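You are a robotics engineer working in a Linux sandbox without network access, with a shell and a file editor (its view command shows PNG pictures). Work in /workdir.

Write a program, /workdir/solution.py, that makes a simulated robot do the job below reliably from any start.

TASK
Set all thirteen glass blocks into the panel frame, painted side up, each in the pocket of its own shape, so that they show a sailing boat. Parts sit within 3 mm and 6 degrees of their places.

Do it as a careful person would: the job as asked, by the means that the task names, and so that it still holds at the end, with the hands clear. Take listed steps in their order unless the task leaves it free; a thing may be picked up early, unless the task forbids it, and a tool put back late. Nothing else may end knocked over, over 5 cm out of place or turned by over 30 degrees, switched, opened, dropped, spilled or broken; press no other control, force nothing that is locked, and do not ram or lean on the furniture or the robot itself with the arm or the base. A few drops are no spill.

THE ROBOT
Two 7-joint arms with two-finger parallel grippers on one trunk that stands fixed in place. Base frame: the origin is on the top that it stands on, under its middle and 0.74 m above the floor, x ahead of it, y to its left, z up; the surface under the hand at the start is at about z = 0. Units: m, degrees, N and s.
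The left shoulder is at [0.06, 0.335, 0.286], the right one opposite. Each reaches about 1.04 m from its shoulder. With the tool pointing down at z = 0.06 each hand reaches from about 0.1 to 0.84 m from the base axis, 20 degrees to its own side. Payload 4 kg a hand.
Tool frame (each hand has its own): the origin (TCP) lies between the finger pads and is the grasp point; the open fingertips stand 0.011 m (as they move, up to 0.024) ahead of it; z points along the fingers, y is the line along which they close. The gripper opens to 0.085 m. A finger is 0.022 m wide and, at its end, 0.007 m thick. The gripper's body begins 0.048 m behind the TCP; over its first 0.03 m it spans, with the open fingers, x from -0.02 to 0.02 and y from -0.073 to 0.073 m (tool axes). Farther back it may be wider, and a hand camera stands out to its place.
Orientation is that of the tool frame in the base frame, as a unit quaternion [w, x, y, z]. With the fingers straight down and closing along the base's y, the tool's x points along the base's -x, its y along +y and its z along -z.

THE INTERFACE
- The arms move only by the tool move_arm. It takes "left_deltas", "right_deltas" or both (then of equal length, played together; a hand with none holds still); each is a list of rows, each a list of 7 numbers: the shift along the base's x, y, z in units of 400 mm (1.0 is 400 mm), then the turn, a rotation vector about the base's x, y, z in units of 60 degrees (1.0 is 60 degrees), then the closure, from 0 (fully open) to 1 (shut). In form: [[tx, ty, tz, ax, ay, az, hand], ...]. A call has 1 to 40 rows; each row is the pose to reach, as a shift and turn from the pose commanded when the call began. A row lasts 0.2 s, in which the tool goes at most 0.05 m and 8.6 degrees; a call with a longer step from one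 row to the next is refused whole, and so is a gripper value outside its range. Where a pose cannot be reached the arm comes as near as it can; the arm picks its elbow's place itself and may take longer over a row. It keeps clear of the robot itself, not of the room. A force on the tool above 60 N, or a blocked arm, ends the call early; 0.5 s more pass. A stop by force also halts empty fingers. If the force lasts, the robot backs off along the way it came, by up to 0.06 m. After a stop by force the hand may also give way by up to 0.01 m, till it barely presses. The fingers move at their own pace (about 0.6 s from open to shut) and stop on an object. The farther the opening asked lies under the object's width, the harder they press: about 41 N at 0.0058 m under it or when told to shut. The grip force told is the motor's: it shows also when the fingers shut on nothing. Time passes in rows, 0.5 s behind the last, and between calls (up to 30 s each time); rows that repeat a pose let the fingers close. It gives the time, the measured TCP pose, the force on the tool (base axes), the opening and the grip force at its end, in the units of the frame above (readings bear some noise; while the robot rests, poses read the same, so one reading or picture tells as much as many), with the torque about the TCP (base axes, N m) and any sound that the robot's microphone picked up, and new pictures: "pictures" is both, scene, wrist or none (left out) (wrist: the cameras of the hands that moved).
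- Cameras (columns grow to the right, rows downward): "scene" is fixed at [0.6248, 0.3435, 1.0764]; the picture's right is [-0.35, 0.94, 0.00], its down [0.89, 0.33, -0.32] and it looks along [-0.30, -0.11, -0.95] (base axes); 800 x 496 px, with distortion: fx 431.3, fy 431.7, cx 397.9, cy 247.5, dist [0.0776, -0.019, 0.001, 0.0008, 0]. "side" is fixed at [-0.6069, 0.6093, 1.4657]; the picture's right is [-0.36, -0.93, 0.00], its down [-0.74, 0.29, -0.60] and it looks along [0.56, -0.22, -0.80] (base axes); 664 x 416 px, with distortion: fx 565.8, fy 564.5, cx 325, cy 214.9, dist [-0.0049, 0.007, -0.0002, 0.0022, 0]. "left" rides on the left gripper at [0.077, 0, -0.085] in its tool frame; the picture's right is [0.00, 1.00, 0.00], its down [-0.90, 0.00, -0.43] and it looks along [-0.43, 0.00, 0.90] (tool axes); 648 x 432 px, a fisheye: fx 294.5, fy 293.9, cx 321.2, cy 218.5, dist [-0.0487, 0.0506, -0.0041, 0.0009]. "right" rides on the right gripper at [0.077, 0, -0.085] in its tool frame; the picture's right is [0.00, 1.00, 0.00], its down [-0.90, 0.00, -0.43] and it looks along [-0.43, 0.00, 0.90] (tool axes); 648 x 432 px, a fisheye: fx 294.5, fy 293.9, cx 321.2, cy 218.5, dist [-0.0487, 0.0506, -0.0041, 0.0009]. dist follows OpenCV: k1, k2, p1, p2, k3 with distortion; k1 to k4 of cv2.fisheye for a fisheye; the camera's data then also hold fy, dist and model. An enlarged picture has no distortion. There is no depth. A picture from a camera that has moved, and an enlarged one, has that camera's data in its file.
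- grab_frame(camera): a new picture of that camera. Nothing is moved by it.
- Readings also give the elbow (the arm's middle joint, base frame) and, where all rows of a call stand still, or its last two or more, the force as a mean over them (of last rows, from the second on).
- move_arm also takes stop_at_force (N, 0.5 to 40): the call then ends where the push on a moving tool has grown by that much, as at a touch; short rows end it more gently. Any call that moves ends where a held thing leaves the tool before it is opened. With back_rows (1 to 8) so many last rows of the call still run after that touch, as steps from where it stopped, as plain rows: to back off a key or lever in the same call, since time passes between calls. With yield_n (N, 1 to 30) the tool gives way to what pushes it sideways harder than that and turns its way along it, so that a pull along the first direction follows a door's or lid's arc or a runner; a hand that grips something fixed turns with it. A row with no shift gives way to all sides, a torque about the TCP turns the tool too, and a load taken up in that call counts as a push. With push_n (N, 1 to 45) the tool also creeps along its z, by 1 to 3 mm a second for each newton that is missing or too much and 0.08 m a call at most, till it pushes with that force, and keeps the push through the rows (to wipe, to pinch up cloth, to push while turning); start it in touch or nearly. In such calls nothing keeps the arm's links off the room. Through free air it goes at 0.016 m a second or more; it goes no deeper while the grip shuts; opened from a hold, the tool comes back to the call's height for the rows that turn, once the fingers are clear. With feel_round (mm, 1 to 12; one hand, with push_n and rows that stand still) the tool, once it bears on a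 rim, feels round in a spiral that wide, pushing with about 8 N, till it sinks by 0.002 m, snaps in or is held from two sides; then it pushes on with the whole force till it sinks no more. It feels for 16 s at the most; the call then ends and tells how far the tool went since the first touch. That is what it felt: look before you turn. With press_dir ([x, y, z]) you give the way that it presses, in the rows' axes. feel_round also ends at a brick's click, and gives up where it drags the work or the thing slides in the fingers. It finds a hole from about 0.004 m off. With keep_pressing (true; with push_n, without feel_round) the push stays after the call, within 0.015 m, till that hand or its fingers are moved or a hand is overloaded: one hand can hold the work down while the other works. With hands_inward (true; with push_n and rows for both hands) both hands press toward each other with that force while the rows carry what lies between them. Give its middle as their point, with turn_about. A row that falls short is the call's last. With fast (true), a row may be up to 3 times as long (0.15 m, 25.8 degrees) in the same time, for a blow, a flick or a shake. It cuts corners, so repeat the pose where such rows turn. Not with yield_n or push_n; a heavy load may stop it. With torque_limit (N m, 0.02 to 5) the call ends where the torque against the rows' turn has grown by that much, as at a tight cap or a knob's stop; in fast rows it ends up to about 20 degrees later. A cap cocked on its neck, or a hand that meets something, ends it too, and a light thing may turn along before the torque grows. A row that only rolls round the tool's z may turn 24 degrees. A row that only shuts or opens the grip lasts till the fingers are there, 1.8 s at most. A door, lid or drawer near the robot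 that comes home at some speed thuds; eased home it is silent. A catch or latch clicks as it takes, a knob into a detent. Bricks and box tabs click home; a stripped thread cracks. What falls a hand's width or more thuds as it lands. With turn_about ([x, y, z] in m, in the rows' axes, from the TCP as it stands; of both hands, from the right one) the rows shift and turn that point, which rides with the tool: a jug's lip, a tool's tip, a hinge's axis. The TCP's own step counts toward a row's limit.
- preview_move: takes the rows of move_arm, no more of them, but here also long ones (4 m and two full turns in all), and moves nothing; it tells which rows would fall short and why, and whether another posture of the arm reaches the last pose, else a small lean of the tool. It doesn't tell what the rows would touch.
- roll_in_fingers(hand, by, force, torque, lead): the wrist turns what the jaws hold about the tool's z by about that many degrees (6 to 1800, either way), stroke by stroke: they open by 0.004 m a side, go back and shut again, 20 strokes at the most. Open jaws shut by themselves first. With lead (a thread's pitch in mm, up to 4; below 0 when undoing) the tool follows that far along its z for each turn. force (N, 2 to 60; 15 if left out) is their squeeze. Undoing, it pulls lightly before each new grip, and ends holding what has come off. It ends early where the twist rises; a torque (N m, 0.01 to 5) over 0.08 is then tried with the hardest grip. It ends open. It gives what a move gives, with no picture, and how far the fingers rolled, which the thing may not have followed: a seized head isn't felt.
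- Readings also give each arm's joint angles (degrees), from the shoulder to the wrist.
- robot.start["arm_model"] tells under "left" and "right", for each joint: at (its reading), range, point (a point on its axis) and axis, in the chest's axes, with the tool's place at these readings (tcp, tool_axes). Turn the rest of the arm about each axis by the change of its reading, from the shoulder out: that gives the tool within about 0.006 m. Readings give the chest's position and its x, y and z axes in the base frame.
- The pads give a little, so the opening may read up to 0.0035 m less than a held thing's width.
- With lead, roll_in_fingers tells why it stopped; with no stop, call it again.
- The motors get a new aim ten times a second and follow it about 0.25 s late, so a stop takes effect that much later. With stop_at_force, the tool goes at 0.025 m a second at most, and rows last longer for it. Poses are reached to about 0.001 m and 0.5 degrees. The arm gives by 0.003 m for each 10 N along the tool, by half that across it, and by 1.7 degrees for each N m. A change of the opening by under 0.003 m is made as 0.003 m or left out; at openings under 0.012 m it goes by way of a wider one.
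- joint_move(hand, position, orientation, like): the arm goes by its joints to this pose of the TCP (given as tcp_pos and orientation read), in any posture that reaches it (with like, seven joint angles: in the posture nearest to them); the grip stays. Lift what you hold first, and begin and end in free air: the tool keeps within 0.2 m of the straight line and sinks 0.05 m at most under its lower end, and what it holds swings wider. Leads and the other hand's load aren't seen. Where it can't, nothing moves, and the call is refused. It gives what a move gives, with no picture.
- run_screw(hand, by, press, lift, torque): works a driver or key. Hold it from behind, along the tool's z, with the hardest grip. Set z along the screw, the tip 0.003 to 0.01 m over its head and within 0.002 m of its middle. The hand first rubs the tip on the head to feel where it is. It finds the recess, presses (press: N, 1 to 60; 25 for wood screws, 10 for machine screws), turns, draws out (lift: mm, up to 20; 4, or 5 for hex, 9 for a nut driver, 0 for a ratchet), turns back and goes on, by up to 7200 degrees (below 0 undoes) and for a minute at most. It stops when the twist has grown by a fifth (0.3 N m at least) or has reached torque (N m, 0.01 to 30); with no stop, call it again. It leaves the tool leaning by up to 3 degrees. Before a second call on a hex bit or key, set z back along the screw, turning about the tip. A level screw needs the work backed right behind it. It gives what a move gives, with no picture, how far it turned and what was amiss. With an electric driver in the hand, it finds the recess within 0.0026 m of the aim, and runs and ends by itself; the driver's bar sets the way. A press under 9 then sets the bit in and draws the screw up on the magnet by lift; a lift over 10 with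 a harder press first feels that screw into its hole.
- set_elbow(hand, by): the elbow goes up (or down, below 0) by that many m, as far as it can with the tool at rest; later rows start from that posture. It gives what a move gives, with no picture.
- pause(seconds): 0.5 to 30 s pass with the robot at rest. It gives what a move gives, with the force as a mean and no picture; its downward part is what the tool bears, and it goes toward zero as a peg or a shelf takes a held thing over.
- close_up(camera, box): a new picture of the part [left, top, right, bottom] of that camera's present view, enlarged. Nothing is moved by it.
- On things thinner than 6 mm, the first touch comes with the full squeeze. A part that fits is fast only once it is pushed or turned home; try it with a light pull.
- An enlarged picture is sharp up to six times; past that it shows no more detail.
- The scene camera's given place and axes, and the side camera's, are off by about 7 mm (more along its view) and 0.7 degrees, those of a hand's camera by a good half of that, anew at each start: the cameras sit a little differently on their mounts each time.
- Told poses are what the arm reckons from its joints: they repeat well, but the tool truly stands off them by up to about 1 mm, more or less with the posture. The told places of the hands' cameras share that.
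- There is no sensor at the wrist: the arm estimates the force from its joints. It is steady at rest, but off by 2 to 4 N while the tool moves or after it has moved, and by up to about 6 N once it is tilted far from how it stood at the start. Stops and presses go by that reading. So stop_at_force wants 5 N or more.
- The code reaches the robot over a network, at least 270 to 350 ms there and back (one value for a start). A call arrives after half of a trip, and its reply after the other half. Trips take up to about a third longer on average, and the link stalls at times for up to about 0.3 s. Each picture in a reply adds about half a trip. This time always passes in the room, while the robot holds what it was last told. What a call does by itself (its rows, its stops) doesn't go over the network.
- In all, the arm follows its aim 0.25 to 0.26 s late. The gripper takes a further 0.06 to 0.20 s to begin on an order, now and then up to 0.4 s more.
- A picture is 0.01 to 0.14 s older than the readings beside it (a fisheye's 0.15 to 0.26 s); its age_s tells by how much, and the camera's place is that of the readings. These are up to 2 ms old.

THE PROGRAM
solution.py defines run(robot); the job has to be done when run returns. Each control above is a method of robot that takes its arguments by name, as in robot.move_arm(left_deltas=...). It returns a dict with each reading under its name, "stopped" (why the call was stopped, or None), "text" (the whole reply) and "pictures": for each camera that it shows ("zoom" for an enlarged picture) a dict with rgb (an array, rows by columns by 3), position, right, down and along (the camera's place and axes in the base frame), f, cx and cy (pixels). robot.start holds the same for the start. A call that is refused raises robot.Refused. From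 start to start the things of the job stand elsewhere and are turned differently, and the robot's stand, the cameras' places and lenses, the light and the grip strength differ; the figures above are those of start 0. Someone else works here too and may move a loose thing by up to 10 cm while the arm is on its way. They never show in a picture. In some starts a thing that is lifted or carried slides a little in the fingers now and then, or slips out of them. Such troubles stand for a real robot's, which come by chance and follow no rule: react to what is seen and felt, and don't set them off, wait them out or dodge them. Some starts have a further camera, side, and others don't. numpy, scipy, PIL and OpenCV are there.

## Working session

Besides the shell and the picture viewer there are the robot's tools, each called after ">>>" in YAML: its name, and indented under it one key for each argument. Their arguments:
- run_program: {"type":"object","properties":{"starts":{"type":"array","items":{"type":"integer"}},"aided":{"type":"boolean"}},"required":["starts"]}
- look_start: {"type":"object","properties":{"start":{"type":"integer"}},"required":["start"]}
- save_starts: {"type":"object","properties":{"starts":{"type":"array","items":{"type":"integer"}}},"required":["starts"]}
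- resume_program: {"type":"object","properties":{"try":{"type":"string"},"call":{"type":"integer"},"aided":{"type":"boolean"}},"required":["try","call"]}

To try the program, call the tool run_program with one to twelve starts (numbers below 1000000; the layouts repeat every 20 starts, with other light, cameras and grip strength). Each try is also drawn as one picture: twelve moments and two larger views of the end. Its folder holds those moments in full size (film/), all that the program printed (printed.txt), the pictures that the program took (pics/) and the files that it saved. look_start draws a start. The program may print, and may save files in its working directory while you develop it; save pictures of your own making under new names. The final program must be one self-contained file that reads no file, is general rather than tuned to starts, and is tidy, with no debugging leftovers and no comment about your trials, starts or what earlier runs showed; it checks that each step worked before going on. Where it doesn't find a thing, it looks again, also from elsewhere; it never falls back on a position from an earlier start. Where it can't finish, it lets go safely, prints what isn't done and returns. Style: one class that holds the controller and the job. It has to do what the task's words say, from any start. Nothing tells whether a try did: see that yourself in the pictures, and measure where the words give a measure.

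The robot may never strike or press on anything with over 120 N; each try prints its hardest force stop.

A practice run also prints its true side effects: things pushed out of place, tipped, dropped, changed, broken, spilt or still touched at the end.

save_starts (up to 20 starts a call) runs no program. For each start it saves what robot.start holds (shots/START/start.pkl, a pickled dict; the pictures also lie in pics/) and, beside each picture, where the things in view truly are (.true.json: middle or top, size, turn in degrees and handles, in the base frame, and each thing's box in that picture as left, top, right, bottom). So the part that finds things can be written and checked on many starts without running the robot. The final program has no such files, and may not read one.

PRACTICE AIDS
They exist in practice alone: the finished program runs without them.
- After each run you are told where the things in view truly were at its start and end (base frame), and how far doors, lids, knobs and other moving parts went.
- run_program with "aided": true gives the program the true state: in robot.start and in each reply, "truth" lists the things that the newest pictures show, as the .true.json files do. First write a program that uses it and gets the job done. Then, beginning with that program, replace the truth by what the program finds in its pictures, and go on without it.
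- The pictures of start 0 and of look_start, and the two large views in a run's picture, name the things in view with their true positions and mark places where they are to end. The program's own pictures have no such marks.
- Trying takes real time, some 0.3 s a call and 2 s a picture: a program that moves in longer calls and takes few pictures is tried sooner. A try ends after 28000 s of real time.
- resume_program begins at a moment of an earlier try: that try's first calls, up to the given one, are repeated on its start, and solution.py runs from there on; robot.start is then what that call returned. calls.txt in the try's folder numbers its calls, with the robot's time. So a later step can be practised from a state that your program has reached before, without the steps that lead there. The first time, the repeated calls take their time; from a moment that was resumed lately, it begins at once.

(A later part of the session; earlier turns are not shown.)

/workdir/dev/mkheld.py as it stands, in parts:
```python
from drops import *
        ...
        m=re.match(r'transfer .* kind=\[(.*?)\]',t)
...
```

```bash
cd /workdir/dev; grep -h -m2 "transfer" ../runs/011*/trace.txt ../runs/012*/trace.txt ../runs/013*/trace.txt | cut -c1-100 | awk 'NR%5==1'; sed -i "s/if m: kind=eval(m.group(1))/if m: kind=list(eval(m.group(1))); kind=kind if len(kind)==4 else [0]+kind[-2:]+[0] if len(kind)==2 else kind+[0]/" mkheld.py; python3 mkheld.py 011 012 013 015 016;OMP_NUM_THREADS=1 python3 t_h4.py
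```

```text
 16   46.7 transfer navy plan(right kind=[0.0, 0.0, 0.0] gcost=0.00 turn=125 b=0 l=0 gap=0.040 cost=
 30   67.7 transfer teal plan(right kind=[-50.0, 30.0, 0.0] gcost=4.49 turn=-45 b=0 l=0 gap=0.028 co
 15   36.7 transfer navy plan(left kind=[0.0, 0.0, 0.0] gcost=0.00 turn=-75 b=0 l=0 gap=0.039 cost=0
 38   98.9 transfer teal plan(right kind=[180.0, 16.0, 0.0] gcost=0.70 turn=-41 b=0 l=0 gap=0.035 co
 15   47.2 transfer navy plan(left kind=[180.0, 0.0, 0.0] gcost=0.05 turn=-28 b=0 l=0 gap=0.030 cost
 33   90.8 transfer teal plan(left kind=[0.0, 0.0, 0.0] gcost=0.00 turn=-45 b=0 l=0 gap=0.040 cost=0
 17   49.4 transfer navy plan(right kind=[0.0, 0.0, 0.0] gcost=0.00 turn=115 b=0 l=0 gap=0.040 cost=
 35  105.1 transfer teal plan(right kind=[0.0, 8.0, 0.0] gcost=0.35 turn=41 b=0 l=0 gap=0.039 cost=0
406
0 011_start11 11 navy 0 | 0.96 0.89 [-0.5  0.6 -0.1  0.2  0.  -0.1] | 0.95 0.89 [-0.5  0.6 -0.1  0.2 -0.  -0.1]
1 011_start11 16 teal 0 | 0.59 0.11 [ 1.1  1.1 -0.5  0.1  0.5 -0. ] | 0.57 0.11 [ 1.1  1.1 -0.5  0.   0.1  0. ]
2 011_start11 19 blue 0 | 0.69 0.24 [ 2.2  1.1 -0.5 -0.1  0.6 -0.1] | 0.66 0.24 [ 1.3  1.1 -0.5  0.1  0.3 -0.1]
3 011_start11 22 left sky 0 | 0.13 0.11 [ 1.   0.4 -2.5  0.2  2.  -0.3] | 0.15 0.07 [ 0.4  0.  -1.3  0.5  3.8 -0.6]
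4 011_start11 25 white 0 | 0.47 0.03 [ 1.1 -0.4 -1.  -0.2  1.2 -0.2] | 0.47 0.03 [ 0.2 -0.4 -1.   0.1  0.5 -0.2]
5 011_start11 28 orange 0 | 0.39 0.08 [  3.5   1.2  -3.3  -0.8 -11.    3.5] | 0.48 0.22 [ 0.9  0.4  0.2 -1.  -7.6  4.2]
6 011_start11 33 right sky 0 | 0.36 0.24 [ 1.4 -1.1 -1.8  1.  10.2 -0.6] | 0.34 0.25 [ 1.1 -1.1 -1.5  1.5  9.7 -0.6]
7 011_start11 36 pale blue 0 | 0.50 0.12 [-0.8  1.2 -0.9  0.1  0.   0. ] | 0.50 0.09 [ 0.   1.2 -0.9  0.1  0.1 -0. ]
8 011_start11 39 cream 0 | 0.90 0.67 [-0.7  0.4 -0.2 -0.1  0.2  0.2] | 0.89 0.62 [-0.7  0.4 -0.2 -0.1  0.4  0.2]
9 011_start11 42 yellow 0 | 0.91 0.75 [ 0.4  0.3 -1.1  0.7 -0.  -0.2] | 0.91 0.75 [ 0.4  0.3 -1.1  0.7 -0.  -0.2]
11 011_start11 48 red 0 | 0.15 0.09 [ 5.6 -0.4 -4.9  0.1  3.5 -1.3] | 0.11 0.09 [ 4.3 -0.8 -4.8  0.1  0.4 -0.6]
12 011_start11 51 green 0 | 0.22 0.11 [ 4.9  0.7 -2.4  0.2  7.3 -1. ] | 0.20 0.09 [ 2.7  0.7 -1.1  0.1  4.7 -1.4]
13 011_start2 11 navy 0 | 0.52 0.11 [-0.5 -0.4 -0.8 -0.  -0.   0.2] | 0.51 0.06 [ 0.2 -0.4 -0.8  0.   0.1  0.2]
14 011_start2 16 teal 0 | 0.94 0.86 [ 0.1  0.9 -0.6  0.2 -0.1  0.1] | 0.93 0.88 [ 0.1  0.9 -0.6  0.3 -0.   0.1]
15 011_start2 19 blue 0 | 0.62 0.11 [ 1.3  0.3 -0.2  0.1  0.2  0.6] | 0.62 0.17 [ 1.2  0.3 -0.2 -0.1  0.1  0.6]
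16 011_start2 22 left sky 0 | 0.96 0.76 [-1.1  0.7 -4.3 -0.1  2.2  0.3] | 0.47 0.04 [ 1.9  0.7 -4.2 -0.2  1.1  0.1]
17 011_start2 25 white 0 | 0.30 0.10 [-0.5  0.5 -1.7  0.4  4.1  0.5] | 0.31 0.10 [-0.   0.6 -1.7  0.5  5.3  0.5]
18 011_start2 28 orange 0 | 0.96 0.85 [-1.3  0.4 -1.  -0.1  0.2 -0.2] | 0.96 0.85 [-1.3  0.4 -1.  -0.1  0.3 -0.2]
19 011_start2 31 right sky 0 | 0.48 0.21 [ 0.3 -0.  -2.2 -0.9 12.5 -1.6] | 0.53 0.15 [ 2.   0.4 -0.1 -0.1  1.2  0.2]
20 011_start2 34 pale blue 0 | 0.57 0.09 [-0.8  0.1 -0.6  0.1  0.1  0. ] | 0.54 0.04 [ 0.1  0.1 -0.6  0.1  0.1  0. ]
21 011_start2 37 cream 0 | 0.77 0.48 [ 0.2  0.8 -0.3  0.9  3.1 -0.2] | 0.67 0.17 [ 0.3  0.8 -0.1  0.2  1.  -0.2]
24 011_start2 48 red 0 | 0.59 0.05 [ 1.4 -0.1 -0.7 -0.   0.4 -0.4] | 0.59 0.10 [ 0.7 -0.1 -0.7  0.   0.3 -0.4]
25 011_start2 51 green 0 | 0.45 0.00 [ 0.6 -0.4  0.1  0.1  0.4 -0. ] | 0.46 0.05 [-0.7 -0.4  0.1  0.2 -0.  -0. ]
26 011_start3 11 navy 0 | 0.55 0.06 [-1.3  0.1 -0.5  0.1  0.3 -0. ] | 0.57 0.12 [-0.4  0.1 -0.5 -0.   0.1 -0. ]
27 011_start3 16 teal 0 | 0.58 0.11 [ 1.2  0.4 -0.7  0.   1.  -0.1] | 0.58 0.06 [ 1.3  0.4 -0.6  0.   0.5 -0. ]
28 011_start3 19 blue 0 | 0.66 0.17 [ 1.9 -0.  -0.2 -0.1  0.6  0.2] | 0.61 0.11 [ 1.1 -0.  -0.2 -0.1  0.3  0.1]
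29 011_start3 22 left sky 0 | 0.23 0.11 [ 0.8  0.1  1.7 -1.3 -2.5  3. ] | 0.19 0.07 [ 1.3 -0.6 -0.5 -0.3 -1.4  1. ]
30 011_start3 25 white 0 | 0.94 0.81 [ 0.8  0.6 -2.1 -0.  -0.4 -0. ] | 0.94 0.81 [ 0.8  0.6 -2.1 -0.  -0.5  0. ]
31 011_start3 28 orange 0 | 0.96 0.85 [ 1.   0.4 -0.7 -0.3  0.7 -0.2] | 0.96 0.85 [ 1.   0.4 -0.7 -0.3  0.7 -0.1]
32 011_start3 31 right sky 0 | 0.38 0.03 [ 2.6 -0.1 -2.7 -0.1  2.8 -0. ] | 0.39 0.03 [ 1.9 -0.  -2.6 -0.1  2.3  0.1]
33 011_start3 36 pale blue 0 | 0.57 0.09 [-0.5  1.2 -0.5  0.1  0.2  0.2] | 0.54 0.09 [-0.1  1.2 -0.5  0.1  0.3  0.2]
34 011_start3 39 cream 0 | 0.48 0.08 [ 1.1  1.  -0.2  0.  -0.8  0.1] | 0.46 0.08 [ 1.   1.  -0.1  0.  -0.6  0.1]
35 011_start3 42 yellow 0 | 0.97 0.91 [-0.  -0.1 -1.2  0.1  0.3  0.3] | 0.97 0.91 [ 0.  -0.1 -1.2  0.1  0.2  0.3]
36 011_start3 45 aqua 0 | 0.33 0.05 [-0.6 -0.4 -1.4  0.   8.5 -1.1] | 0.42 0.05 [-0.3 -0.1  0.5 -0.1  0.2  0.1]
37 011_start3 48 red 0 | 0.60 0.10 [ 2.   1.4 -0.4 -0.1 -0.1 -0.2] | 0.61 0.14 [ 1.2  1.4 -0.4 -0.  -0.3 -0.2]
38 011_start3 49 red 1 | 0.60 0.05 [ 2.5  1.2  0.  -0.1 -0.  -0.1] | 0.61 0.14 [ 1.1  1.2  0.  -0.1 -0.2 -0.1]
39 011_start3 53 red 2 | 0.60 0.09 [ 0.1  1.2 -0.2 -0.1 -0.1 -0.1] | 0.61 0.14 [ 0.1  1.2 -0.2 -0.2 -0.1 -0.1]
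40 011_start3 56 green 0 | 0.49 0.14 [ 0.4  1.3  0.1 -0.1  0.2  0.1] | 0.50 0.14 [ 0.5  1.3  0.1 -0.1 -0.   0.1]
41 011_start5 13 navy 0 | 0.27 0.03 [ 0.5 -0.3 -2.8  0.2 12.  -0.4] | 0.28 0.06 [ 0.6  0.4 -3.8 -0.2  8.7  0. ]
42 011_start5 17 teal 0 | 0.28 0.22 [ 3.1  1.3 -3.4  0.3  2.7 -1.7] | 0.24 0.11 [ 2.7  1.3 -1.9  0.1  0.7 -1.7]
43 011_start5 20 blue 0 | 0.32 0.12 [ 3.2 -1.4  1.  -0.3 -8.7  3.5] | 0.13 0.00 [ 3.1  0.2 -2.9  0.1 -4.2  1.3]
44 011_start5 23 left sky 0 | 0.33 0.07 [-0.6 -0.4 -0.5  0.1  0.6  0.2] | 0.33 0.11 [-0.  -0.4 -0.5  0.1  0.3  0.2]
45 011_start5 26 white 0 | 0.37 0.13 [ 1.2 -1.2  2.3 -2.  -2.7  4.1] | 0.31 0.10 [ 3.1 -0.2 -2.1 -0.4 -9.   1.9]
46 011_start5 29 orange 0 | 0.37 0.18 [ 2.  -0.4  0.9 -0.7 -9.5  3.5] | 0.38 0.18 [ 1.6 -0.3  1.3 -0.7 -9.   3.6]
47 011_start5 32 right sky 0 | 0.78 0.06 [ 0.4 -1.1  0.5  0.1  0.5  0.1] | 0.82 0.28 [ 1.  -1.  -0.3  0.  -0.2 -0.1]
48 011_start5 33 right sky 1 | 0.83 0.28 [-1.  -1.3  2.4  0.1  2.2  0.6] | 0.85 0.50 [-1.  -1.3  2.5  0.   2.2  0.5]
49 011_start5 34 right sky 2 | 0.82 0.22 [-0.  -1.2  0.7  0.1  0.9  0.2] | 0.82 0.22 [ 0.8 -0.9 -0.5  0.1 -0.3  0. ]
50 011_start5 35 right sky 3 | 0.90 0.44 [ 0.7 -0.9  0.   0.2 -0.1  0. ] | 0.90 0.44 [ 0.7 -0.9  0.   0.2 -0.1  0. ]
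51 011_start5 36 right sky 4 | 0.81 0.28 [-0.7 -1.3  1.9  0.3  2.5  0.7] | 0.77 0.06 [-0.5 -1.3  1.6  0.2  2.1  0.5]
52 011_start5 37 right sky 5 | 0.82 0.28 [ 0.3 -1.2  1.   0.1  0.8  0.2] | 0.81 0.28 [ 0.4 -1.2  0.8  0.   0.4  0.1]
53 011_start5 38 right sky 6 | 0.80 0.11 [ 1.2 -1.  -0.6  0.1 -0.3 -0. ] | 0.82 0.22 [ 1.1 -1.  -0.5  0.1 -0.2  0. ]
54 011_start5 39 right sky 7 | 0.90 0.44 [ 0.7 -1.  -0.   0.  -0.3  0. ] | 0.90 0.44 [ 0.7 -1.  -0.   0.  -0.3  0. ]
55 011_start5 42 right sky 0 | 0.29 0.07 [ 1.2  0.6 -1.1 -0.   3.1 -0.8] | 0.42 0.11 [ 0.8  0.8 -0.5  0.   0.5 -0.1]
56 011_start5 43 right sky 1 | 0.36 0.11 [ 2.8  0.7 -0.5  0.2  2.6 -0.7] | 0.44 0.15 [ 1.6  0.7 -0.3  0.7  1.7 -0.5]
57 011_start5 44 right sky 2 | 0.37 0.10 [ 2.1  0.9 -0.5 -0.1  0.9 -0.1] | 0.35 0.07 [ 0.1  0.9 -0.4 -0.1  0.3 -0. ]
58 011_start5 47 pale blue 0 | 0.50 0.04 [-1.4 -0.1  0.   0.   0.4  0.2] | 0.52 0.04 [-0.9 -0.2 -0.   0.1  0.5  0.2]
59 011_start5 50 cream 0 | 0.39 0.12 [-2.5  0.5  1.9 -0.2 11.  -1.3] | 0.38 0.00 [-0.9  0.6  2.1  0.   1.1  0.2]
60 011_start5 51 cream 1 | 0.45 0.12 [ 0.2 -0.2 -2.1 -0.3 10.1 -1.3] | 0.30 0.04 [-0.   0.2  0.2  0.   2.1 -0. ]
61 011_start5 52 cream 2 | 0.43 0.00 [ 0.  -1.  -3.2  0.4 11.8 -1.8] | 0.44 0.12 [-1.2 -0.   2.3 -0.   1.3  0.1]
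62 011_start5 53 cream 3 | 0.29 0.08 [-0.5 -0.   0.9  0.   5.  -0.4] | 0.33 0.12 [-0.7 -0.1  0.7  0.1  3.7 -0.3]
63 011_start5 54 cream 4 | 0.50 0.24 [-2.2  0.5  1.9 -0.1 12.2 -1.4] | 0.59 0.28 [-1.5  0.5  1.9  0.3  9.5 -1.2]
64 011_start5 55 cream 5 | 0.37 0.12 [ 1.2 -0.2 -1.9 -0.2  9.2 -1.1] | 0.33 0.08 [ 1.2 -0.2 -1.7 -0.   2.9 -0.2]
65 011_start5 58 yellow 0 | 0.97 0.91 [ 1.   0.7 -1.2  0.1  0.3 -0.2] | 0.95 0.87 [ 1.   0.7 -1.1  0.1  0.3 -0.2]
66 011_start5 61 aqua 0 | 0.19 0.10 [ 2.9 -2.3  0.5 -0.3  4.2 -0.5] | 0.09 0.04 [ 2.6  0.4 -1.6  0.   0.5  0.3]
67 011_start5 62 aqua 1 | 0.13 0.00 [ 2.6 -2.3  0.7  0.1  1.7 -0.5] | 0.10 0.04 [ 3.3  0.1 -1.9 -0.1  1.2  0.4]
68 011_start5 65 red 0 | 0.87 0.66 [ 1.8 -0.6 -0.3 -0.2 -0.2 -0.1] | 0.85 0.61 [ 1.8 -0.6 -0.3 -0.2 -0.2 -0.1]
69 011_start5 68 green 0 | 0.45 0.21 [ 0.6 -0.8 -4.5  1.   3.7 -2.7] | 0.55 0.16 [  0.5  -0.9   1.6   0.3 -22.4  -1.7]
70 012_start21 11 navy 0 | 0.94 0.89 [-0.   0.8 -0.3 -0.1  0.3 -0. ] | 0.93 0.89 [-0.   0.8 -0.3 -0.1  0.3 -0. ]
71 012_start21 14 teal 0 | 0.54 0.11 [ 1.2  0.4 -0.   0.1  1.  -0.3] | 0.55 0.11 [-0.3  0.4  0.1 -0.1  0.3 -0.4]
72 012_start21 17 blue 0 | 0.65 0.11 [ 0.7  0.6 -0.7  0.1  0.1 -0. ] | 0.61 0.11 [ 0.7  0.6 -0.6  0.1 -0.2 -0. ]
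73 012_start21 20 left sky 0 | 0.94 0.65 [ 0.3  0.2 -0.1  0.2  1.2 -0.1] | 0.94 0.65 [ 0.3  0.2 -0.1  0.2  1.2 -0.1]
74 012_start21 25 white 0 | 0.94 0.89 [-0.4  0.3 -0.5 -0.3  0.6 -0.1] | 0.95 0.84 [-0.5  0.3 -0.5 -0.3  0.6 -0.1]
75 012_start21 28 orange 0 | 0.21 0.11 [ 2.6  0.5 -2.4 -0.3 -1.7  0. ] | 0.23 0.12 [ 2.7  0.6 -2.5 -0.1 -2.8  0.2]
76 012_start21 31 right sky 0 | 0.93 0.72 [ 0.6  0.1 -0.7 -0.1  0.5 -0. ] | 0.92 0.72 [ 0.6  0.1 -0.7 -0.1  0.5  0. ]
77 012_start21 34 pale blue 0 | 0.56 0.13 [-0.8  0.7 -0.3  0.1  0.1  0. ] | 0.56 0.13 [ 0.   0.7 -0.2  0.   0.   0. ]
78 012_start21 37 cream 0 | 0.87 0.67 [-0.3  0.3 -0.5  0.   0.1 -0.2] | 0.90 0.67 [-0.3  0.3 -0.5  0.   0.1 -0.2]
79 012_start21 40 yellow 0 | 0.91 0.75 [-0.8  0.2  0.   0.2  0.1 -0.1] | 0.91 0.75 [-0.8  0.2  0.1  0.2  0.1 -0.1]
80 012_start21 45 aqua 0 | 0.35 0.05 [-0.8 -0.8 -1.3  0.   5.5 -0.9] | 0.41 0.11 [ 0.5 -0.6  0.  -0.  -0.4  0. ]
81 012_start21 48 red 0 | 0.95 0.91 [-0.   0.2 -0.9 -0.4  0.   0.1] | 0.95 0.93 [-0.1  0.2 -0.9 -0.4  0.   0.1]
82 012_start21 51 green 0 | 0.55 0.14 [ 0.8  0.4  0.  -0.   0.7 -0.2] | 0.49 0.09 [ 0.7  0.4  0.1  0.1  0.3 -0.2]
83 012_start26 11 navy 0 | 0.90 0.81 [ 1.1 -0.5 -1.2  0.2  0.3 -0.2] | 0.91 0.83 [ 1.1 -0.5 -1.2  0.2  0.3 -0.2]
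84 012_start26 14 teal 0 | 0.44 0.26 [ 3.7 -0.4  0.6 -0.8 -5.9  5.5] | 0.30 0.07 [ 5.1  0.3 -1.1 -0.3 -7.7  3. ]
85 012_start26 19 blue 0 | 0.46 0.17 [ 0.8  0.6 -0.8  0.   1.6  0. ] | 0.58 0.06 [ 0.9  0.5 -0.7  0.1  0.5 -0.4]
86 012_start26 22 left sky 0 | 0.41 0.22 [ 3.1 -0.4 -5.3  1.8  6.5 -2.1] | 0.40 0.19 [ 2.  -0.  -4.1  1.5  6.9 -2.4]
87 012_start26 25 white 0 | 0.41 0.03 [ 1.7  1.5 -0.2  0.3 -0.9  0.2] | 0.43 0.03 [ 0.9  1.5 -0.1  0.3 -1.3  0.3]
88 012_start26 28 orange 0 | 0.97 0.92 [ 1.1  1.  -0.7 -0.2  0.5  0.1] | 0.96 0.88 [ 1.1  1.  -0.7 -0.2  0.5  0.1]
89 012_start26 31 right sky 0 | 0.95 0.89 [ 0.7  0.3 -0.1 -0.3  0.4 -0.1] | 0.92 0.82 [ 0.7  0.3 -0.1 -0.3  0.4 -0.1]
90 012_start26 34 pale blue 0 | 0.51 0.09 [-0.8  1.4  0.5  0.1  0.2  0.1] | 0.50 0.04 [-0.4  1.4  0.5  0.   0.2  0.1]
92 012_start26 40 yellow 0 | 0.96 0.91 [ 0.5  0.8  0.7 -0.1  0.3 -0.3] | 0.97 0.92 [ 0.5  0.8  0.7 -0.1  0.3 -0.3]
93 012_start26 43 aqua 0 | 0.97 0.84 [ 1.5 -0.3 -0.3  0.1  0.2 -0.5] | 0.95 0.79 [ 1.5 -0.3 -0.3  0.2  0.3 -0.5]
94 012_start26 46 red 0 | 0.95 0.90 [ 0.4  0.8 -0.9 -0.1  0.4 -0.3] | 0.95 0.90 [ 0.4  0.8 -0.9 -0.1  0.4 -0.3]
95 012_start26 47 red 1 | 0.97 0.94 [ 0.4  0.8 -0.4 -0.   0.3 -0.3] | 0.95 0.90 [ 0.4  0.8 -0.5 -0.   0.3 -0.3]
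96 012_start26 48 red 2 | 0.95 0.90 [ 0.2  0.7 -0.3  0.1  0.3 -0.3] | 0.95 0.90 [ 0.3  0.7 -0.3  0.1  0.3 -0.3]
97 012_start26 49 red 3 | 0.95 0.92 [ 0.3  0.7 -0.3  0.2  0.2 -0.3] | 0.95 0.92 [ 0.3  0.7 -0.3  0.2  0.2 -0.3]
98 012_start26 50 red 4 | 0.95 0.92 [ 0.7  0.5 -0.3  0.1  0.2 -0.2] | 0.94 0.90 [ 0.7  0.5 -0.3  0.2  0.2 -0.2]
99 012_start26 51 red 5 | 0.95 0.92 [ 0.5  0.7 -0.7  0.1  0.2 -0.2] | 0.96 0.92 [ 0.5  0.7 -0.7  0.1  0.2 -0.2]
100 012_start26 52 red 6 | 0.95 0.92 [ 0.4  1.  -0.7  0.  -0.  -0.2] | 0.95 0.90 [ 0.4  1.  -0.7  0.  -0.  -0.2]
101 012_start26 53 red 7 | 0.96 0.94 [ 0.6  0.9 -0.5  0.1 -0.1 -0.3] | 0.94 0.90 [ 0.6  0.9 -0.5  0.1 -0.1 -0.3]
102 012_start26 56 red 0 | 0.61 0.10 [ 1.9 -0.3 -0.1 -0.2  0.2 -0.2] | 0.60 0.05 [ 0.7 -0.3 -0.  -0.1 -0.  -0.2]
103 012_start26 59 green 0 | 0.53 0.05 [ 1.4 -0.2 -0.5  0.1 -1.2  0.1] | 0.55 0.09 [ 0.9 -0.1 -0.3  0.  -2.8  0.4]
104 012_start27 11 navy 0 | 0.83 0.66 [-0.6  0.5 -0.1  0.   0.3  0. ] | 0.83 0.66 [-0.6  0.5 -0.1 -0.   0.3  0. ]
105 012_start27 14 teal 0 | 0.23 0.12 [ 4.3  0.3 -1.2 -0.3 -6.7  2.7] | 0.32 0.10 [ 4.7  0.2 -2.4 -0.2 -9.1  2.7]
106 012_start27 17 blue 0 | 0.25 0.06 [-2.6  0.9 -0.  -0.1 -6.6 -3.8] | 0.28 0.06 [-2.3  0.8  1.5 -0.2 -2.4 -3.6]
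107 012_start27 20 left sky 0 | 0.25 0.17 [ 4.3  0.1 -2.2 -0.   9.1  1.2] | 0.39 0.15 [ 0.4 -0.  -0.7 -0.1  0.7  0.2]
108 012_start27 23 white 0 | 0.95 0.84 [ 0.5  0.4 -0.7 -0.   0.8 -0.1] | 0.97 0.90 [ 0.5  0.4 -0.7  0.   0.8 -0.1]
109 012_start27 26 orange 0 | 0.94 0.81 [ 0.8  0.3 -0.8 -0.   0.9 -0.2] | 0.95 0.85 [ 0.8  0.3 -0.7 -0.   0.9 -0.2]
110 012_start27 29 right sky 0 | 0.40 0.07 [ 1.2  0.7  0.2 -0.1  0.7 -0.6] | 0.40 0.03 [-0.2  0.7  0.3 -0.1  0.4 -0.5]
111 012_start27 32 pale blue 0 | 0.97 0.88 [ 1.8 -0.7  0.5  0.1  0.5 -0.1] | 0.97 0.91 [ 1.8 -0.7  0.5  0.1  0.5 -0.1]
112 012_start27 35 cream 0 | 0.89 0.62 [ 0.8  0.8 -0.5 -0.3  0.   0.1] | 0.90 0.67 [ 0.8  0.8 -0.5 -0.3  0.1  0. ]
113 012_start27 41 yellow 0 | 0.11 0.08 [ 2.7  1.9 -6.9 -0.   2.2  1.9] | 0.09 0.04 [ 2.5 -0.2 -1.5 -0.2 -2.5  0.7]
114 012_start27 44 aqua 0 | 0.17 0.05 [-0.4 -0.2 -4.8  0.1  6.3  1. ] | 0.19 0.05 [ 2.4 -0.3 -4.2  0.   9.1  0.9]
115 012_start27 47 red 0 | 0.64 0.10 [ 1.5 -0.3 -0.3 -0.   0.5 -0.2] | 0.59 0.10 [ 1.4 -0.3 -0.2 -0.1  0.3 -0.2]
116 012_start27 50 green 0 | 0.91 0.82 [ 0.6 -0.3 -0.8 -0.  -0.1  0.1] | 0.90 0.82 [ 0.6 -0.3 -0.8 -0.  -0.1  0.1]
117 012_start28 11 navy 0 | 0.53 0.12 [-1.8  0.4  0.6  0.   0.1  0.2] | 0.49 0.06 [-0.5  0.4  0.6  0.  -0.1  0.2]
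118 012_start28 14 teal 0 | 0.13 0.10 [ 1.3  0.1 -4.4 -0.   1.9  0.7] | 0.13 0.06 [ 2.1  0.3 -4.2 -0.   0.9  0.4]
119 012_start28 17 blue 0 | 0.61 0.17 [ 1.7  0.5  0.5 -0.1  0.6  0.3] | 0.62 0.17 [ 0.9  0.5  0.5 -0.2  0.3  0.3]
120 012_start28 20 left sky 0 | 0.35 0.07 [ 1.5 -0.1 -0.2  0.3  1.4  0. ] | 0.35 0.10 [ 0.5 -0.1 -0.1 -0.1  0.8  0.1]
121 012_start28 23 white 0 | 0.60 0.19 [-1.4  0.8 -1.2  1.4 10.8 -1.2] | 0.92 0.81 [-0.2  0.8  0.3 -0.1  1.1 -0.2]
122 012_start28 26 orange 0 | 0.96 0.85 [ 0.5  0.4 -0.2 -0.4  0.8 -0. ] | 0.96 0.85 [ 0.5  0.4 -0.2 -0.4  0.8 -0. ]
123 012_start28 29 right sky 0 | 0.33 0.11 [  5.3  -0.3  -2.7  -1.  -12.8   3.1] | 0.41 0.17 [  4.1  -0.5  -1.   -1.1 -10.8   4.1]
124 012_start28 32 pale blue 0 | 0.16 0.00 [ 0.2 -0.2 -2.9 -0.1  2.1  1.7] | 0.17 0.00 [-0.1  0.  -2.9 -0.1 -0.7  1.1]
125 012_start28 35 cream 0 | 0.46 0.12 [ 2.  -0.3 -0.1 -0.2  2.7 -0.3] | 0.56 0.23 [-1.  -0.3 -0.  -0.3 -6.3  0.5]
126 012_start28 38 yellow 0 | 0.95 0.85 [ 0.8  0.2 -0.6  0.4  0.2  0. ] | 0.95 0.85 [ 0.8  0.2 -0.6  0.4  0.2  0. ]
127 012_start28 41 aqua 0 | 0.33 0.11 [-0.2  0.3 -1.6  0.1  7.9 -1.3] | 0.42 0.16 [-0.4  0.6  0.1 -0.   0.1  0.1]
< truncated lines 134-250 >
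...blue 0 | 0.95 0.91 [ 1.4  0.3 -0.3 -0.3  0.  -0.7] | 0.92 0.82 [ 1.4  0.3 -0.3 -0.3  0.  -0.7]
250 013_start39 21 left sky 0 | 0.31 0.04 [ 1.4  0.6 -0.4  0.3  1.6 -0.2] | 0.36 0.04 [ 0.7  0.7 -0.2  0.1  0.3 -0. ]
251 013_start39 24 white 0 | 0.50 0.07 [-0.5  0.3 -1.5  0.1 10.8 -2.3] | 0.48 0.07 [ 0.1  0.5 -0.2  0.1  0.5 -0.3]
252 013_start39 27 orange 0 | 0.42 0.11 [-0.2  0.6 -1.9 -0.   7.3 -1.3] | 0.40 0.11 [ 0.1  0.9 -0.8 -0.1  2.4 -0.3]
253 013_start39 30 right sky 0 | 0.93 0.67 [-0.6 -0.3 -0.4  0.3  0.1 -0.1] | 0.92 0.67 [-0.5 -0.3 -0.4  0.3  0.  -0.1]
254 013_start39 33 pale blue 0 | 0.60 0.13 [-0.3  0.8  0.4  0.3  0.5 -0.1] | 0.58 0.22 [ 0.4  0.8  0.4  0.1  0.6 -0.1]
255 013_start39 36 cream 0 | 0.46 0.08 [ 2.   0.7 -1.1 -0.2  2.9 -0.3] | 0.51 0.08 [ 0.6  0.8 -0.1 -0.1  0.7  0.1]
257 013_start39 42 aqua 0 | 0.94 0.81 [ 0.2 -0.3 -0.3 -0.6  0.9 -0.3] | 0.94 0.81 [ 0.2 -0.3 -0.3 -0.6  0.9 -0.3]
258 013_start39 47 red 0 | 0.96 0.93 [-0.4 -0.8 -0.3 -0.3  0.1 -0.2] | 0.95 0.91 [-0.4 -0.8 -0.3 -0.3  0.1 -0.2]
259 013_start39 50 green 0 | 0.94 0.85 [-0.6 -0.4 -0.3  0.1 -0.2 -0.2] | 0.89 0.79 [-0.6 -0.4 -0.3  0.1 -0.2 -0.2]
260 015_start40 11 navy 0 | 0.94 0.86 [-1.9  1.1 -0.4 -0.2 -0.1 -0.2] | 0.92 0.83 [-1.9  1.1 -0.4 -0.2 -0.1 -0.2]
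261 015_start40 14 teal 0 | 0.90 0.83 [-2.1 -0.  -0.   0.3 -0.3  0.1] | 0.91 0.86 [-2.1 -0.  -0.   0.3 -0.3  0.1]
262 015_start40 17 blue 0 | 0.90 0.82 [-0.4 -0.4  0.3 -0.1 -0.7 -0.1] | 0.90 0.84 [-0.4 -0.4  0.3 -0.1 -0.7 -0.1]
263 015_start40 23 left sky 0 | 0.91 0.65 [-0.3 -0.5 -2.4  0.1  2.1 -0.1] | 0.91 0.71 [-0.3 -0.5 -2.3  0.   2.3 -0. ]
264 015_start40 30 white 0 | 0.92 0.74 [ 0.2  0.6 -1.   0.1  2.7 -0.2] | 0.92 0.74 [ 0.2  0.6 -1.   0.1  2.7 -0.2]
265 015_start40 40 orange 0 | 0.94 0.77 [-0.   0.3  0.1 -0.2 -0.3 -0.1] | 0.92 0.69 [-0.   0.3  0.1 -0.2 -0.3 -0.1]
266 015_start40 47 pale blue 0 | 0.96 0.84 [-0.5  0.6  0.2 -0.   0.4  0.1] | 0.96 0.84 [-0.5  0.6  0.2 -0.   0.4  0.1]
268 015_start40 57 yellow 1 | 0.97 0.91 [ 0.8 -0.  -3.   0.3  0.3 -0.2] | 0.97 0.91 [ 0.8 -0.  -3.   0.3  0.3 -0.2]
269 015_start40 58 yellow 2 | 0.97 0.92 [ 0.4  0.1 -2.6 -0.1  0.6 -0.1] | 0.97 0.91 [ 0.4  0.1 -2.6 -0.1  0.6 -0.1]
271 015_start40 60 yellow 4 | 0.97 0.91 [ 0.9  0.2 -2.7  0.4  1.7 -0. ] | 0.97 0.92 [ 0.9  0.2 -2.7  0.4  1.7 -0. ]
275 015_start40 66 yellow 0 | 0.93 0.83 [ 0.2 -0.7 -0.4  0.3 -0.2 -0.2] | 0.93 0.83 [ 0.2 -0.7 -0.4  0.2 -0.2 -0.2]
276 015_start40 78 aqua 0 | 0.87 0.58 [-1.4  0.  -3.3 -0.   1.7 -0. ] | 0.87 0.58 [-1.4  0.  -3.3 -0.   1.6 -0. ]
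277 015_start40 85 green 0 | 0.97 0.94 [ 0.5 -0.2 -0.4  0.  -0.  -0.3] | 0.96 0.91 [ 0.5 -0.2 -0.4  0.   0.  -0.3]
278 015_start40 136 cream 0 | 0.91 0.67 [-1.1  0.6 -0.2  0.   0.2 -0. ] | 0.91 0.67 [-1.1  0.6 -0.2  0.   0.2 -0. ]
279 015_start40 156 red 0 | 0.95 0.84 [-0.   0.7 -0.5  0.   0.3 -0.1] | 0.94 0.84 [ 0.   0.7 -0.5  0.   0.3 -0.1]
280 015_start42 11 navy 0 | 0.84 0.66 [ 0.4 -0.2  0.  -0.1  0.  -0. ] | 0.85 0.69 [ 0.4 -0.2  0.  -0.2  0.  -0.1]
281 015_start42 16 teal 0 | 0.83 0.67 [ 1.  -0.3  0.1  0.2  0.3 -0.1] | 0.81 0.67 [ 1.  -0.3  0.2  0.1  0.3 -0.1]
282 015_start42 19 blue 0 | 0.93 0.89 [ 0.1 -0.8  0.1  0.2 -0.6 -0. ] | 0.92 0.88 [ 0.1 -0.8  0.1  0.2 -0.6  0. ]
283 015_start42 30 left sky 0 | 0.86 0.53 [-0.   0.4  0.1 -0.3  0.8  0.1] | 0.86 0.53 [-0.1  0.5  0.1 -0.3  0.8  0. ]
284 015_start42 37 orange 0 | 0.94 0.88 [-0.  -0.3 -0.4  0.1 -0.9 -0.3] | 0.95 0.92 [-0.1 -0.3 -0.4  0.1 -0.7 -0.3]
285 015_start42 44 right sky 0 | 0.96 0.93 [-0.2 -0.4  1.2 -2.7 -0.6 -0.2] | 0.99 0.96 [-0.2 -0.4  1.3 -2.8 -0.6 -0.2]
286 015_start42 51 cream 0 | 0.73 0.38 [ 0.  -0.4 -0.3  1.2  4.4  0.6] | 0.74 0.43 [-0.2 -0.4  0.   0.8  4.2  0.2]
287 015_start42 62 yellow 0 | 0.98 0.94 [-0.1  0.9 -0.5  0.  -0.1 -0.2] | 0.97 0.92 [-0.1  0.9 -0.5  0.  -0.2 -0.2]
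288 015_start42 72 red 0 | 0.94 0.90 [ 0.5 -0.2 -0.2 -0.2  0.5 -0.2] | 0.94 0.90 [ 0.5 -0.2 -0.2 -0.2  0.5 -0.2]
289 015_start42 81 green 0 | 0.92 0.77 [-0.5 -0.4  0.1 -0.2  1.3 -0.3] | 0.91 0.77 [-0.4 -0.4  0.1 -0.3  1.2 -0.3]
291 015_start48 11 navy 0 | 0.84 0.62 [-1.5  0.2 -1.2 -0.3  0.3  0.1] | 0.84 0.62 [-1.5  0.2 -1.2 -0.3  0.3  0.1]
292 015_start48 14 teal 0 | 0.92 0.83 [-0.  -0.6 -0.5  0.1 -0.7  0.1] | 0.91 0.83 [-0.  -0.6 -0.5  0.1 -0.7  0.1]
293 015_start48 17 blue 0 | 0.91 0.79 [ 0.   0.4 -0.6  0.3 -0.4  0.2] | 0.90 0.79 [ 0.   0.4 -0.6  0.3 -0.4  0.2]
295 015_start48 31 white 0 | 0.94 0.77 [-0.3 -0.7 -0.4  1.2 -2.4 -0. ] | 0.94 0.77 [-0.3 -0.7 -0.3  1.2 -2.4 -0. ]
296 015_start48 38 orange 0 | 0.92 0.73 [ 0.1 -1.  -1.   1.4  0.2  0.2] | 0.91 0.73 [ 0.1 -1.  -1.   1.3  0.3  0.2]
297 015_start48 57 right sky 0 | 0.97 0.89 [ 0.2  0.5 -0.1 -0.1 -0.8 -0.1] | 0.96 0.83 [ 0.2  0.5 -0.1 -0.1 -0.8 -0.1]
298 015_start48 64 pale blue 0 | 0.92 0.81 [-0.7  0.2  0.2 -0.  -1.2  0.1] | 0.93 0.84 [-0.7  0.2  0.2 -0.  -1.2  0.1]
299 015_start48 72 cream 0 | 0.72 0.61 [-0.5 -0.4 -0.6  0.5  5.2 -0.4] | 0.71 0.61 [-0.4 -0.4 -0.5  0.4  4.5 -0.4]
301 015_start48 104 aqua 0 | 0.90 0.63 [ 0.2 -0.4 -0.  -0.  -0.5 -0. ] | 0.88 0.63 [ 0.2 -0.4  0.  -0.  -0.4 -0.1]
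302 015_start48 122 red 0 | 0.93 0.84 [-0.   0.3 -0.7 -0.5 -0.3  0. ] | 0.93 0.84 [-0.   0.3 -0.7 -0.4 -0.3  0. ]
303 015_start49 11 navy 0 | 0.93 0.83 [-0.9  0.6  0.   0.2 -0.6 -0.3] | 0.94 0.86 [-0.9  0.6  0.   0.2 -0.6 -0.3]
304 015_start49 14 teal 0 | 0.91 0.86 [ 1.8  0.9 -0.7  0.1 -0.6  0. ] | 0.92 0.88 [ 1.8  0.9 -0.6  0.  -0.5  0. ]
305 015_start49 17 blue 0 | 0.91 0.76 [-0.2  0.1 -1.  -0.  -0.6  0.1] | 0.92 0.79 [-0.2  0.1 -1.  -0.1 -0.5  0.1]
306 015_start49 28 white 0 | 0.65 0.19 [-2.3  1.6 -1.6 -0.5 10.1 -1.6] | 0.69 0.05 [ 1.6  0.8 -4.5 -1.1 -3.5  0.8]
307 015_start49 38 orange 0 | 0.90 0.73 [-0.2  1.1 -0.7  0.1 -0.1 -0.2] | 0.90 0.73 [-0.2  1.1 -0.7  0.1 -0.1 -0.2]
308 015_start49 45 right sky 0 | 0.96 0.78 [-1.   0.4 -0.3  0.8  0.5 -0.3] | 0.97 0.83 [-1.   0.4 -0.3  0.8  0.5 -0.3]
309 015_start49 52 pale blue 0 | 0.95 0.88 [-0.1  0.9 -0.2 -0.  -0.8  0.1] | 0.95 0.88 [-0.1  0.9 -0.2 -0.  -0.7  0.1]
310 015_start49 65 cream 0 | 0.93 0.76 [-0.8  1.6  0.   0.   0.1 -0.2] | 0.94 0.81 [-0.7  1.6  0.  -0.  -0.  -0.2]
311 015_start49 72 yellow 0 | 0.97 0.91 [-0.9 -1.1 -0.7  0.7  0.1 -0.1] | 0.97 0.91 [-0.9 -1.1 -0.7  0.7  0.1 -0.1]
312 015_start49 88 aqua 0 | 0.87 0.63 [-1.2  0.9 -0.7 -0.5 -0.1 -0. ] | 0.87 0.63 [-1.1  0.9 -0.7 -0.5 -0.1 -0. ]
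313 015_start49 94 red 0 | 0.96 0.89 [ 0.2  0.4 -0.3 -0.1  0.  -0.1] | 0.95 0.89 [ 0.2  0.4 -0.3 -0.2 -0.  -0.1]
314 015_start49 104 green 0 | 0.92 0.86 [ 0.4  0.5 -0.8  0.4 -2.7 -0.3] | 0.94 0.86 [ 0.4  0.5 -0.7  0.5 -2.5 -0.3]
315 016_start41 10 navy 0 | 0.94 0.86 [-0.8 -0.3  0.3 -0.1 -0.1 -0. ] | 0.91 0.83 [-0.8 -0.3  0.3 -0.1 -0.1 -0. ]
316 016_start41 13 teal 0 | 0.93 0.86 [-1.6  0.3 -0.3  0.3 -0.9  0.1] | 0.92 0.86 [-1.6  0.3 -0.2  0.3 -0.9  0.1]
317 016_start41 16 blue 0 | 0.91 0.79 [-1.7  0.6 -1.  -0.  -0.4  0.1] | 0.91 0.79 [-1.7  0.6 -1.  -0.  -0.4  0.1]
321 016_start41 28 white 1 | 0.96 0.87 [ 0.6 -0.7 -0.5 -0.6 -1.  -0. ] | 0.96 0.87 [ 0.6 -0.7 -0.5 -0.6 -1.  -0. ]
322 016_start41 31 orange 0 | 0.99 0.97 [ 0.1 -0.4 -0.3  0.  -0.1 -0.2] | 0.93 0.76 [ 0.1 -0.4 -0.3 -0.  -0.1 -0.2]
324 016_start41 37 right sky 0 | 0.75 0.28 [-0.8  0.7 -0.6 -0.7  9.4  1.5] | 0.87 0.67 [ 0.4  0.5  0.4 -0.1  0.4 -0.1]
325 016_start41 40 pale blue 0 | 0.96 0.90 [ 0.   0.5 -0.4 -0.3 -0.6  0.1] | 0.97 0.90 [ 0.   0.5 -0.4 -0.3 -0.7  0. ]
326 016_start41 43 cream 0 | 0.66 0.17 [-0.1 -0.4 -0.2 -0.2  1.   0.1] | 0.83 0.62 [-0.  -0.5 -0.2 -0.3 -0.1  0.2]
327 016_start41 46 yellow 0 | 0.93 0.79 [-0.1  0.3 -1.   0.1 -0.4  0.1] | 0.93 0.79 [-0.1  0.3 -1.   0.  -0.4  0.1]
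328 016_start41 51 aqua 0 | 0.93 0.74 [-0.5 -0.6 -0.8 -0.2 -0.3  0.1] | 0.93 0.74 [-0.5 -0.6 -0.8 -0.2 -0.4  0.1]
329 016_start41 54 red 0 | 0.93 0.86 [-0.4 -0.3 -0.4 -0.2  0.1  0.1] | 0.92 0.84 [-0.4 -0.3 -0.3 -0.2  0.1  0.1]
330 016_start41 57 red 1 | 0.97 0.92 [-0.3 -0.2 -0.1 -0.5  0.2  0.3] | 0.95 0.90 [-0.3 -0.2 -0.1 -0.5  0.2  0.3]
331 016_start41 60 green 0 | 0.93 0.79 [-0.1  0.7 -0.1  0.2 -0.4  0.3] | 0.94 0.82 [-0.1  0.7 -0.1  0.2 -0.4  0.3]
332 016_start41 63 green 1 | 0.96 0.91 [-0.6  0.7 -0.2  0.2 -0.4  0.3] | 0.95 0.88 [-0.6  0.7 -0.2  0.2 -0.4  0.3]
333 016_start43 10 navy 0 | 0.87 0.76 [-0.5 -0.5 -0.5  0.1 -0.2  0.1] | 0.87 0.76 [-0.4 -0.5 -0.5  0.1 -0.2  0.1]
335 016_start43 18 blue 0 | 0.91 0.79 [ 0.7 -0.7 -1.3 -0.3 -0.8  0. ] | 0.90 0.79 [ 0.8 -0.7 -1.2 -0.3 -0.8  0. ]
338 016_start43 27 white 0 | 0.89 0.68 [-0.2 -0.2 -0.1 -0.1  0.4 -0.3] | 0.89 0.71 [-0.2 -0.2 -0.1 -0.1  0.3 -0.2]
339 016_start43 30 white 1 | 0.80 0.19 [-1.3 -0.7 -0.8 -0.2  8.7 -1.9] | 0.98 0.90 [-0.1 -0.5 -0.3 -0.6  0.7 -0.3]
340 016_start43 33 orange 0 | 0.95 0.81 [-0.3 -0.4 -0.5 -0.5  0.8 -0. ] | 0.95 0.81 [-0.3 -0.4 -0.5 -0.4  0.7  0. ]
341 016_start43 41 right sky 0 | 0.90 0.64 [ 0.9 -0.1 -0.  -0.3  1.2  0.3] | 0.88 0.64 [ 0.9 -0.1 -0.  -0.3  1.1  0.3]
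342 016_start43 44 right sky 1 | 0.84 0.61 [ 1.  -0.6 -0.1 -0.2  0.4  0.3] | 0.84 0.61 [ 1.  -0.6 -0.1 -0.3  0.5  0.3]
343 016_start43 47 pale blue 0 | 0.97 0.88 [-2.   0.1 -0.4 -0.2  0.5  0. ] | 0.97 0.88 [-2.   0.1 -0.4 -0.2  0.5  0. ]
344 016_start43 50 cream 0 | 0.91 0.81 [-0.3  0.7  0.  -0.9 -1.   0.1] | 0.88 0.76 [-0.3  0.7  0.  -0.7 -0.8  0.1]
345 016_start43 53 cream 1 | 0.72 0.22 [-1.   0.2 -0.3 -0.1 -1.8  0.3] | 0.94 0.76 [-0.4  0.2 -0.2 -0.3 -0.3  0.1]
347 016_start43 59 aqua 0 | 0.83 0.47 [ 0.9 -0.8 -1.2  0.2  0.1  0.1] | 0.83 0.47 [ 0.9 -0.8 -1.2  0.2  0.2  0.1]
348 016_start43 62 red 0 | 0.95 0.89 [ 0.2  1.  -0.  -0.2 -0.3  0. ] | 0.95 0.89 [ 0.2  1.  -0.  -0.2 -0.3  0. ]
349 016_start43 65 green 0 | 0.88 0.68 [ 0.7  0.7 -0.1  0.1 -0.7 -0.2] | 0.95 0.85 [ 0.7  0.7 -0.1  0.  -0.7 -0.2]
350 016_start43 70 green 0 | 0.83 0.61 [-0.4  0.3 -0.3  0.1 -0.2 -0. ] | 0.80 0.52 [-0.3  0.3 -0.3  0.1 -0.2  0. ]
351 016_start43 73 green 1 | 0.77 0.41 [-0.9  0.3 -0.7  0.3  3.8 -0.5] | 0.95 0.77 [-0.5  0.4 -0.4 -0.1  0.3  0.1]
352 016_start44 10 navy 0 | 0.77 0.06 [ 0.9  0.6 -0.6  0.3  0.1 -0.4] | 0.93 0.89 [ 0.6  0.6 -0.6 -0.2 -0.2 -0.4]
353 016_start44 13 navy 1 | 0.81 0.56 [ 0.1  0.9 -0.9  0.2  1.6 -0. ] | 0.87 0.67 [ 0.1  0.9 -0.8  0.1  1.4 -0. ]
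354 016_start44 16 teal 0 | 0.94 0.90 [-0.4  0.9 -0.  -0.1  0.6 -0.1] | 0.94 0.88 [-0.4  0.9 -0.  -0.1  0.6 -0.1]
355 016_start44 19 blue 0 | 0.95 0.89 [-0.7  1.   0.7  0.3  0.3  0. ] | 0.94 0.89 [-0.7  1.   0.7  0.3  0.3  0. ]
357 016_start44 25 white 0 | 0.94 0.84 [ 2.5  1.1 -0.3 -0.  -0.5 -0.2] | 0.94 0.84 [ 2.6  1.1 -0.3 -0.  -0.4 -0.3]
358 016_start44 28 orange 0 | 0.94 0.85 [-0.7  1.1  0.1  0.2 -0.  -0. ] | 0.94 0.82 [-0.7  1.1  0.1  0.2 -0.  -0.1]
359 016_start44 31 orange 1 | 0.96 0.92 [-0.3  1.5 -0.6  0.1  0.   0. ] | 0.94 0.82 [-0.3  1.5 -0.6  0.1  0.  -0. ]
361 016_start44 37 cream 0 | 0.83 0.57 [ 1.8  0.7  0.4  0.3 -0.1  0.1] | 0.82 0.67 [ 1.8  0.7  0.4  0.2 -0.3  0.2]
362 016_start44 42 pale blue 0 | 0.93 0.85 [-0.6  1.   0.2 -0.2 -0.2  0. ] | 0.93 0.82 [-0.6  1.   0.2 -0.2 -0.2  0. ]
363 016_start44 45 cream 0 | 0.60 0.29 [ 1.8  0.8  2.1 -0.2 -9.3 -0.8] | 0.62 0.30 [ 2.   0.8  2.3 -0.1 -9.4 -0.9]
365 016_start44 51 aqua 0 | 1.00 1.00 [ 0.1  0.6 -0.2  0.   0.6 -0.1] | 0.97 0.89 [ 0.1  0.6 -0.2  0.   0.6 -0.1]
366 016_start44 54 red 0 | 0.98 0.97 [-0.2  0.6 -0.9 -0.2  0.3  0. ] | 0.96 0.93 [-0.2  0.6 -0.9 -0.2  0.3  0. ]
369 016_start45 12 navy 0 | 0.83 0.50 [ 0.1  1.1 -0.2 -0.1 -0.8  0.1] | 0.82 0.50 [ 0.1  1.1 -0.1 -0.1 -0.9  0.1]
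370 016_start45 15 teal 0 | 0.83 0.44 [-0.   0.5 -0.4  0.1 -0.  -0.2] | 0.81 0.39 [ 0.1  0.5 -0.4  0.5  0.1 -0.2]
371 016_start45 18 blue 0 | 0.92 0.76 [ 1.7  1.2 -0.9 -0.4 -0.1 -0. ] | 0.91 0.76 [ 1.7  1.2 -0.9 -0.4 -0.1 -0. ]
372 016_start45 21 blue 1 | 0.91 0.70 [ 1.6  1.1 -0.8 -0.1 -0.1 -0.1] | 0.91 0.70 [ 1.6  1.1 -0.8 -0.  -0.  -0.1]
373 016_start45 24 left sky 0 | 0.87 0.53 [-1.   0.1 -0.9  0.  -0.9 -0.1] | 0.91 0.59 [-1.   0.1 -1.   0.2 -0.8 -0. ]
374 016_start45 27 white 0 | 0.89 0.61 [ 1.6  0.6 -0.3 -0.5  0.1 -0.5] | 0.90 0.65 [ 1.6  0.6 -0.3 -0.5 -0.  -0.5]
375 016_start45 30 white 1 | 0.93 0.81 [ 1.4  0.6  0.1 -0.2  0.1  0.1] | 0.93 0.84 [ 1.4  0.5  0.1 -0.2  0.   0.1]
376 016_start45 33 orange 0 | 0.81 0.31 [ 0.7  0.5  0.2  0.3 -0.3  0.1] | 0.81 0.31 [ 0.7  0.5  0.2  0.3 -0.3  0.1]
377 016_start45 36 orange 1 | 0.85 0.46 [ 0.8  1.   0.4 -0.   0.7 -0. ] | 0.84 0.42 [0.8 1.  0.4 0.  0.2 0. ]
378 016_start45 39 right sky 0 | 0.89 0.39 [ 1.2  0.7  0.2  0.5 -0.8 -0.4] | 0.89 0.39 [ 1.2  0.7  0.2  0.5 -0.7 -0.4]
379 016_start45 42 pale blue 0 | 0.87 0.72 [-0.1  0.3  1.4 -1.2 -0.7 -0.6] | 0.87 0.72 [-0.1  0.3  1.5 -0.9 -0.7 -0.6]
380 016_start45 45 pale blue 1 | 0.91 0.72 [ 0.   0.2  0.1 -0.  -0.8 -0.1] | 0.91 0.72 [ 0.   0.2  0.1 -0.  -0.8 -0.1]
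381 016_start45 48 cream 0 | 0.74 0.33 [-1.4  0.4  0.  -0.  -2.3  0.2] | 0.79 0.48 [-1.5  0.4 -0.1 -0.1 -2.2  0.3]
382 016_start45 51 yellow 0 | 0.96 0.91 [-0.5 -1.1 -0.6  0.2  0.1 -0.3] | 0.97 0.91 [-0.5 -1.1 -0.6  0.2  0.1 -0.3]
383 016_start45 54 aqua 0 | 0.83 0.48 [ 0.1  0.7 -0.9  0.2 -0.9  0.1] | 0.83 0.48 [ 0.1  0.7 -0.9  0.2 -0.9  0.1]
384 016_start45 57 red 0 | 0.85 0.59 [ 0.6  1.3  0.7 -0.4  0.4 -0.2] | 0.84 0.57 [ 0.6  1.3  0.8 -0.4  0.4 -0.2]
385 016_start45 60 green 0 | 0.82 0.67 [ 1.3  0.8 -0.5  0.   0.3 -0.2] | 0.81 0.64 [ 1.3  0.8 -0.5 -0.   0.2 -0.2]
386 016_start45 63 green 1 | 0.91 0.82 [ 1.9  0.9 -0.3  0.1  0.2 -0.2] | 0.91 0.77 [ 1.9  0.9 -0.3  0.1  0.2 -0.2]
387 016_start46 10 navy 0 | 0.92 0.86 [ 0.6 -0.1 -0.9  0.1  0.   0.1] | 0.91 0.86 [ 0.6 -0.1 -0.8  0.1 -0.1  0.1]
388 016_start46 13 teal 0 | 0.94 0.90 [ 0.8  0.  -0.2  0.2  0.  -0.1] | 0.92 0.83 [ 0.8  0.1 -0.2  0.1  0.  -0.1]
389 016_start46 18 blue 0 | 0.67 0.32 [ 0.9 -0.  -3.6 -1.5 -7.5  1.3] | 0.89 0.64 [ 0.3  0.4 -1.2 -0.2 -0.6 -0.2]
390 016_start46 21 left sky 0 | 0.94 0.89 [-0.3  0.2 -3.2  0.2  2.3  0.2] | 0.91 0.76 [-0.3  0.2 -3.2  0.1  2.3  0.2]
391 016_start46 24 left sky 1 | 0.63 0.19 [ 2.6  0.5 -4.   0.6  6.7  1.1] | 0.98 0.93 [-0.1  0.4 -3.4 -0.1  2.3  0. ]
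393 016_start46 30 white 1 | 0.91 0.52 [-5.8 -0.9 -7.7  0.8  4.4 -0.9] | 0.87 0.33 [-3.3 -0.3 -4.5  0.1  2.  -0.4]
395 016_start46 47 orange 0 | 0.97 0.88 [-0.4  0.1 -0.3 -0.1  0.9  0.1] | 0.97 0.82 [-0.5  0.1 -0.3 -0.1  1.   0.1]
397 016_start46 53 right sky 0 | 0.96 0.86 [ 0.7 -0.3 -0.2  0.1  0.1  0.1] | 0.96 0.89 [ 0.7 -0.3 -0.2  0.1  0.1  0.1]
400 016_start46 66 yellow 0 | 0.91 0.75 [-1.5  0.4 -0.9 -0.1 -0.1 -0.1] | 0.91 0.75 [-1.5  0.4 -0.9 -0.2 -0.1 -0.1]
401 016_start46 69 aqua 0 | 0.91 0.70 [ 2.8  0.1 -0.9 -0.4 -1.  -0.1] | 0.91 0.70 [ 2.8  0.1 -0.9 -0.4 -1.  -0.1]
402 016_start46 72 red 0 | 0.94 0.91 [-0.4  0.2 -0.4  0.9 -0.2  0. ] | 0.93 0.89 [-0.4  0.2 -0.4  0.9 -0.2  0. ]
403 016_start46 75 red 1 | 0.90 0.76 [ 0.   0.3 -0.7 -0.1 -0.1  0. ] | 0.90 0.76 [ 0.1  0.3 -0.6 -0.1 -0.1  0. ]
404 016_start46 78 green 0 | 0.86 0.59 [ 0.6  0.1 -0.8 -0.2 -0.8 -0. ] | 0.89 0.59 [ 0.6  0.1 -0.7 -0.1 -0.8 -0. ]
405 016_start46 81 green 1 | 0.95 0.77 [ 0.7  0.3 -0.7 -0.2 -0.9  0. ] | 0.95 0.77 [ 0.8  0.3 -0.6 -0.2 -0.9 -0. ]
370 406
```

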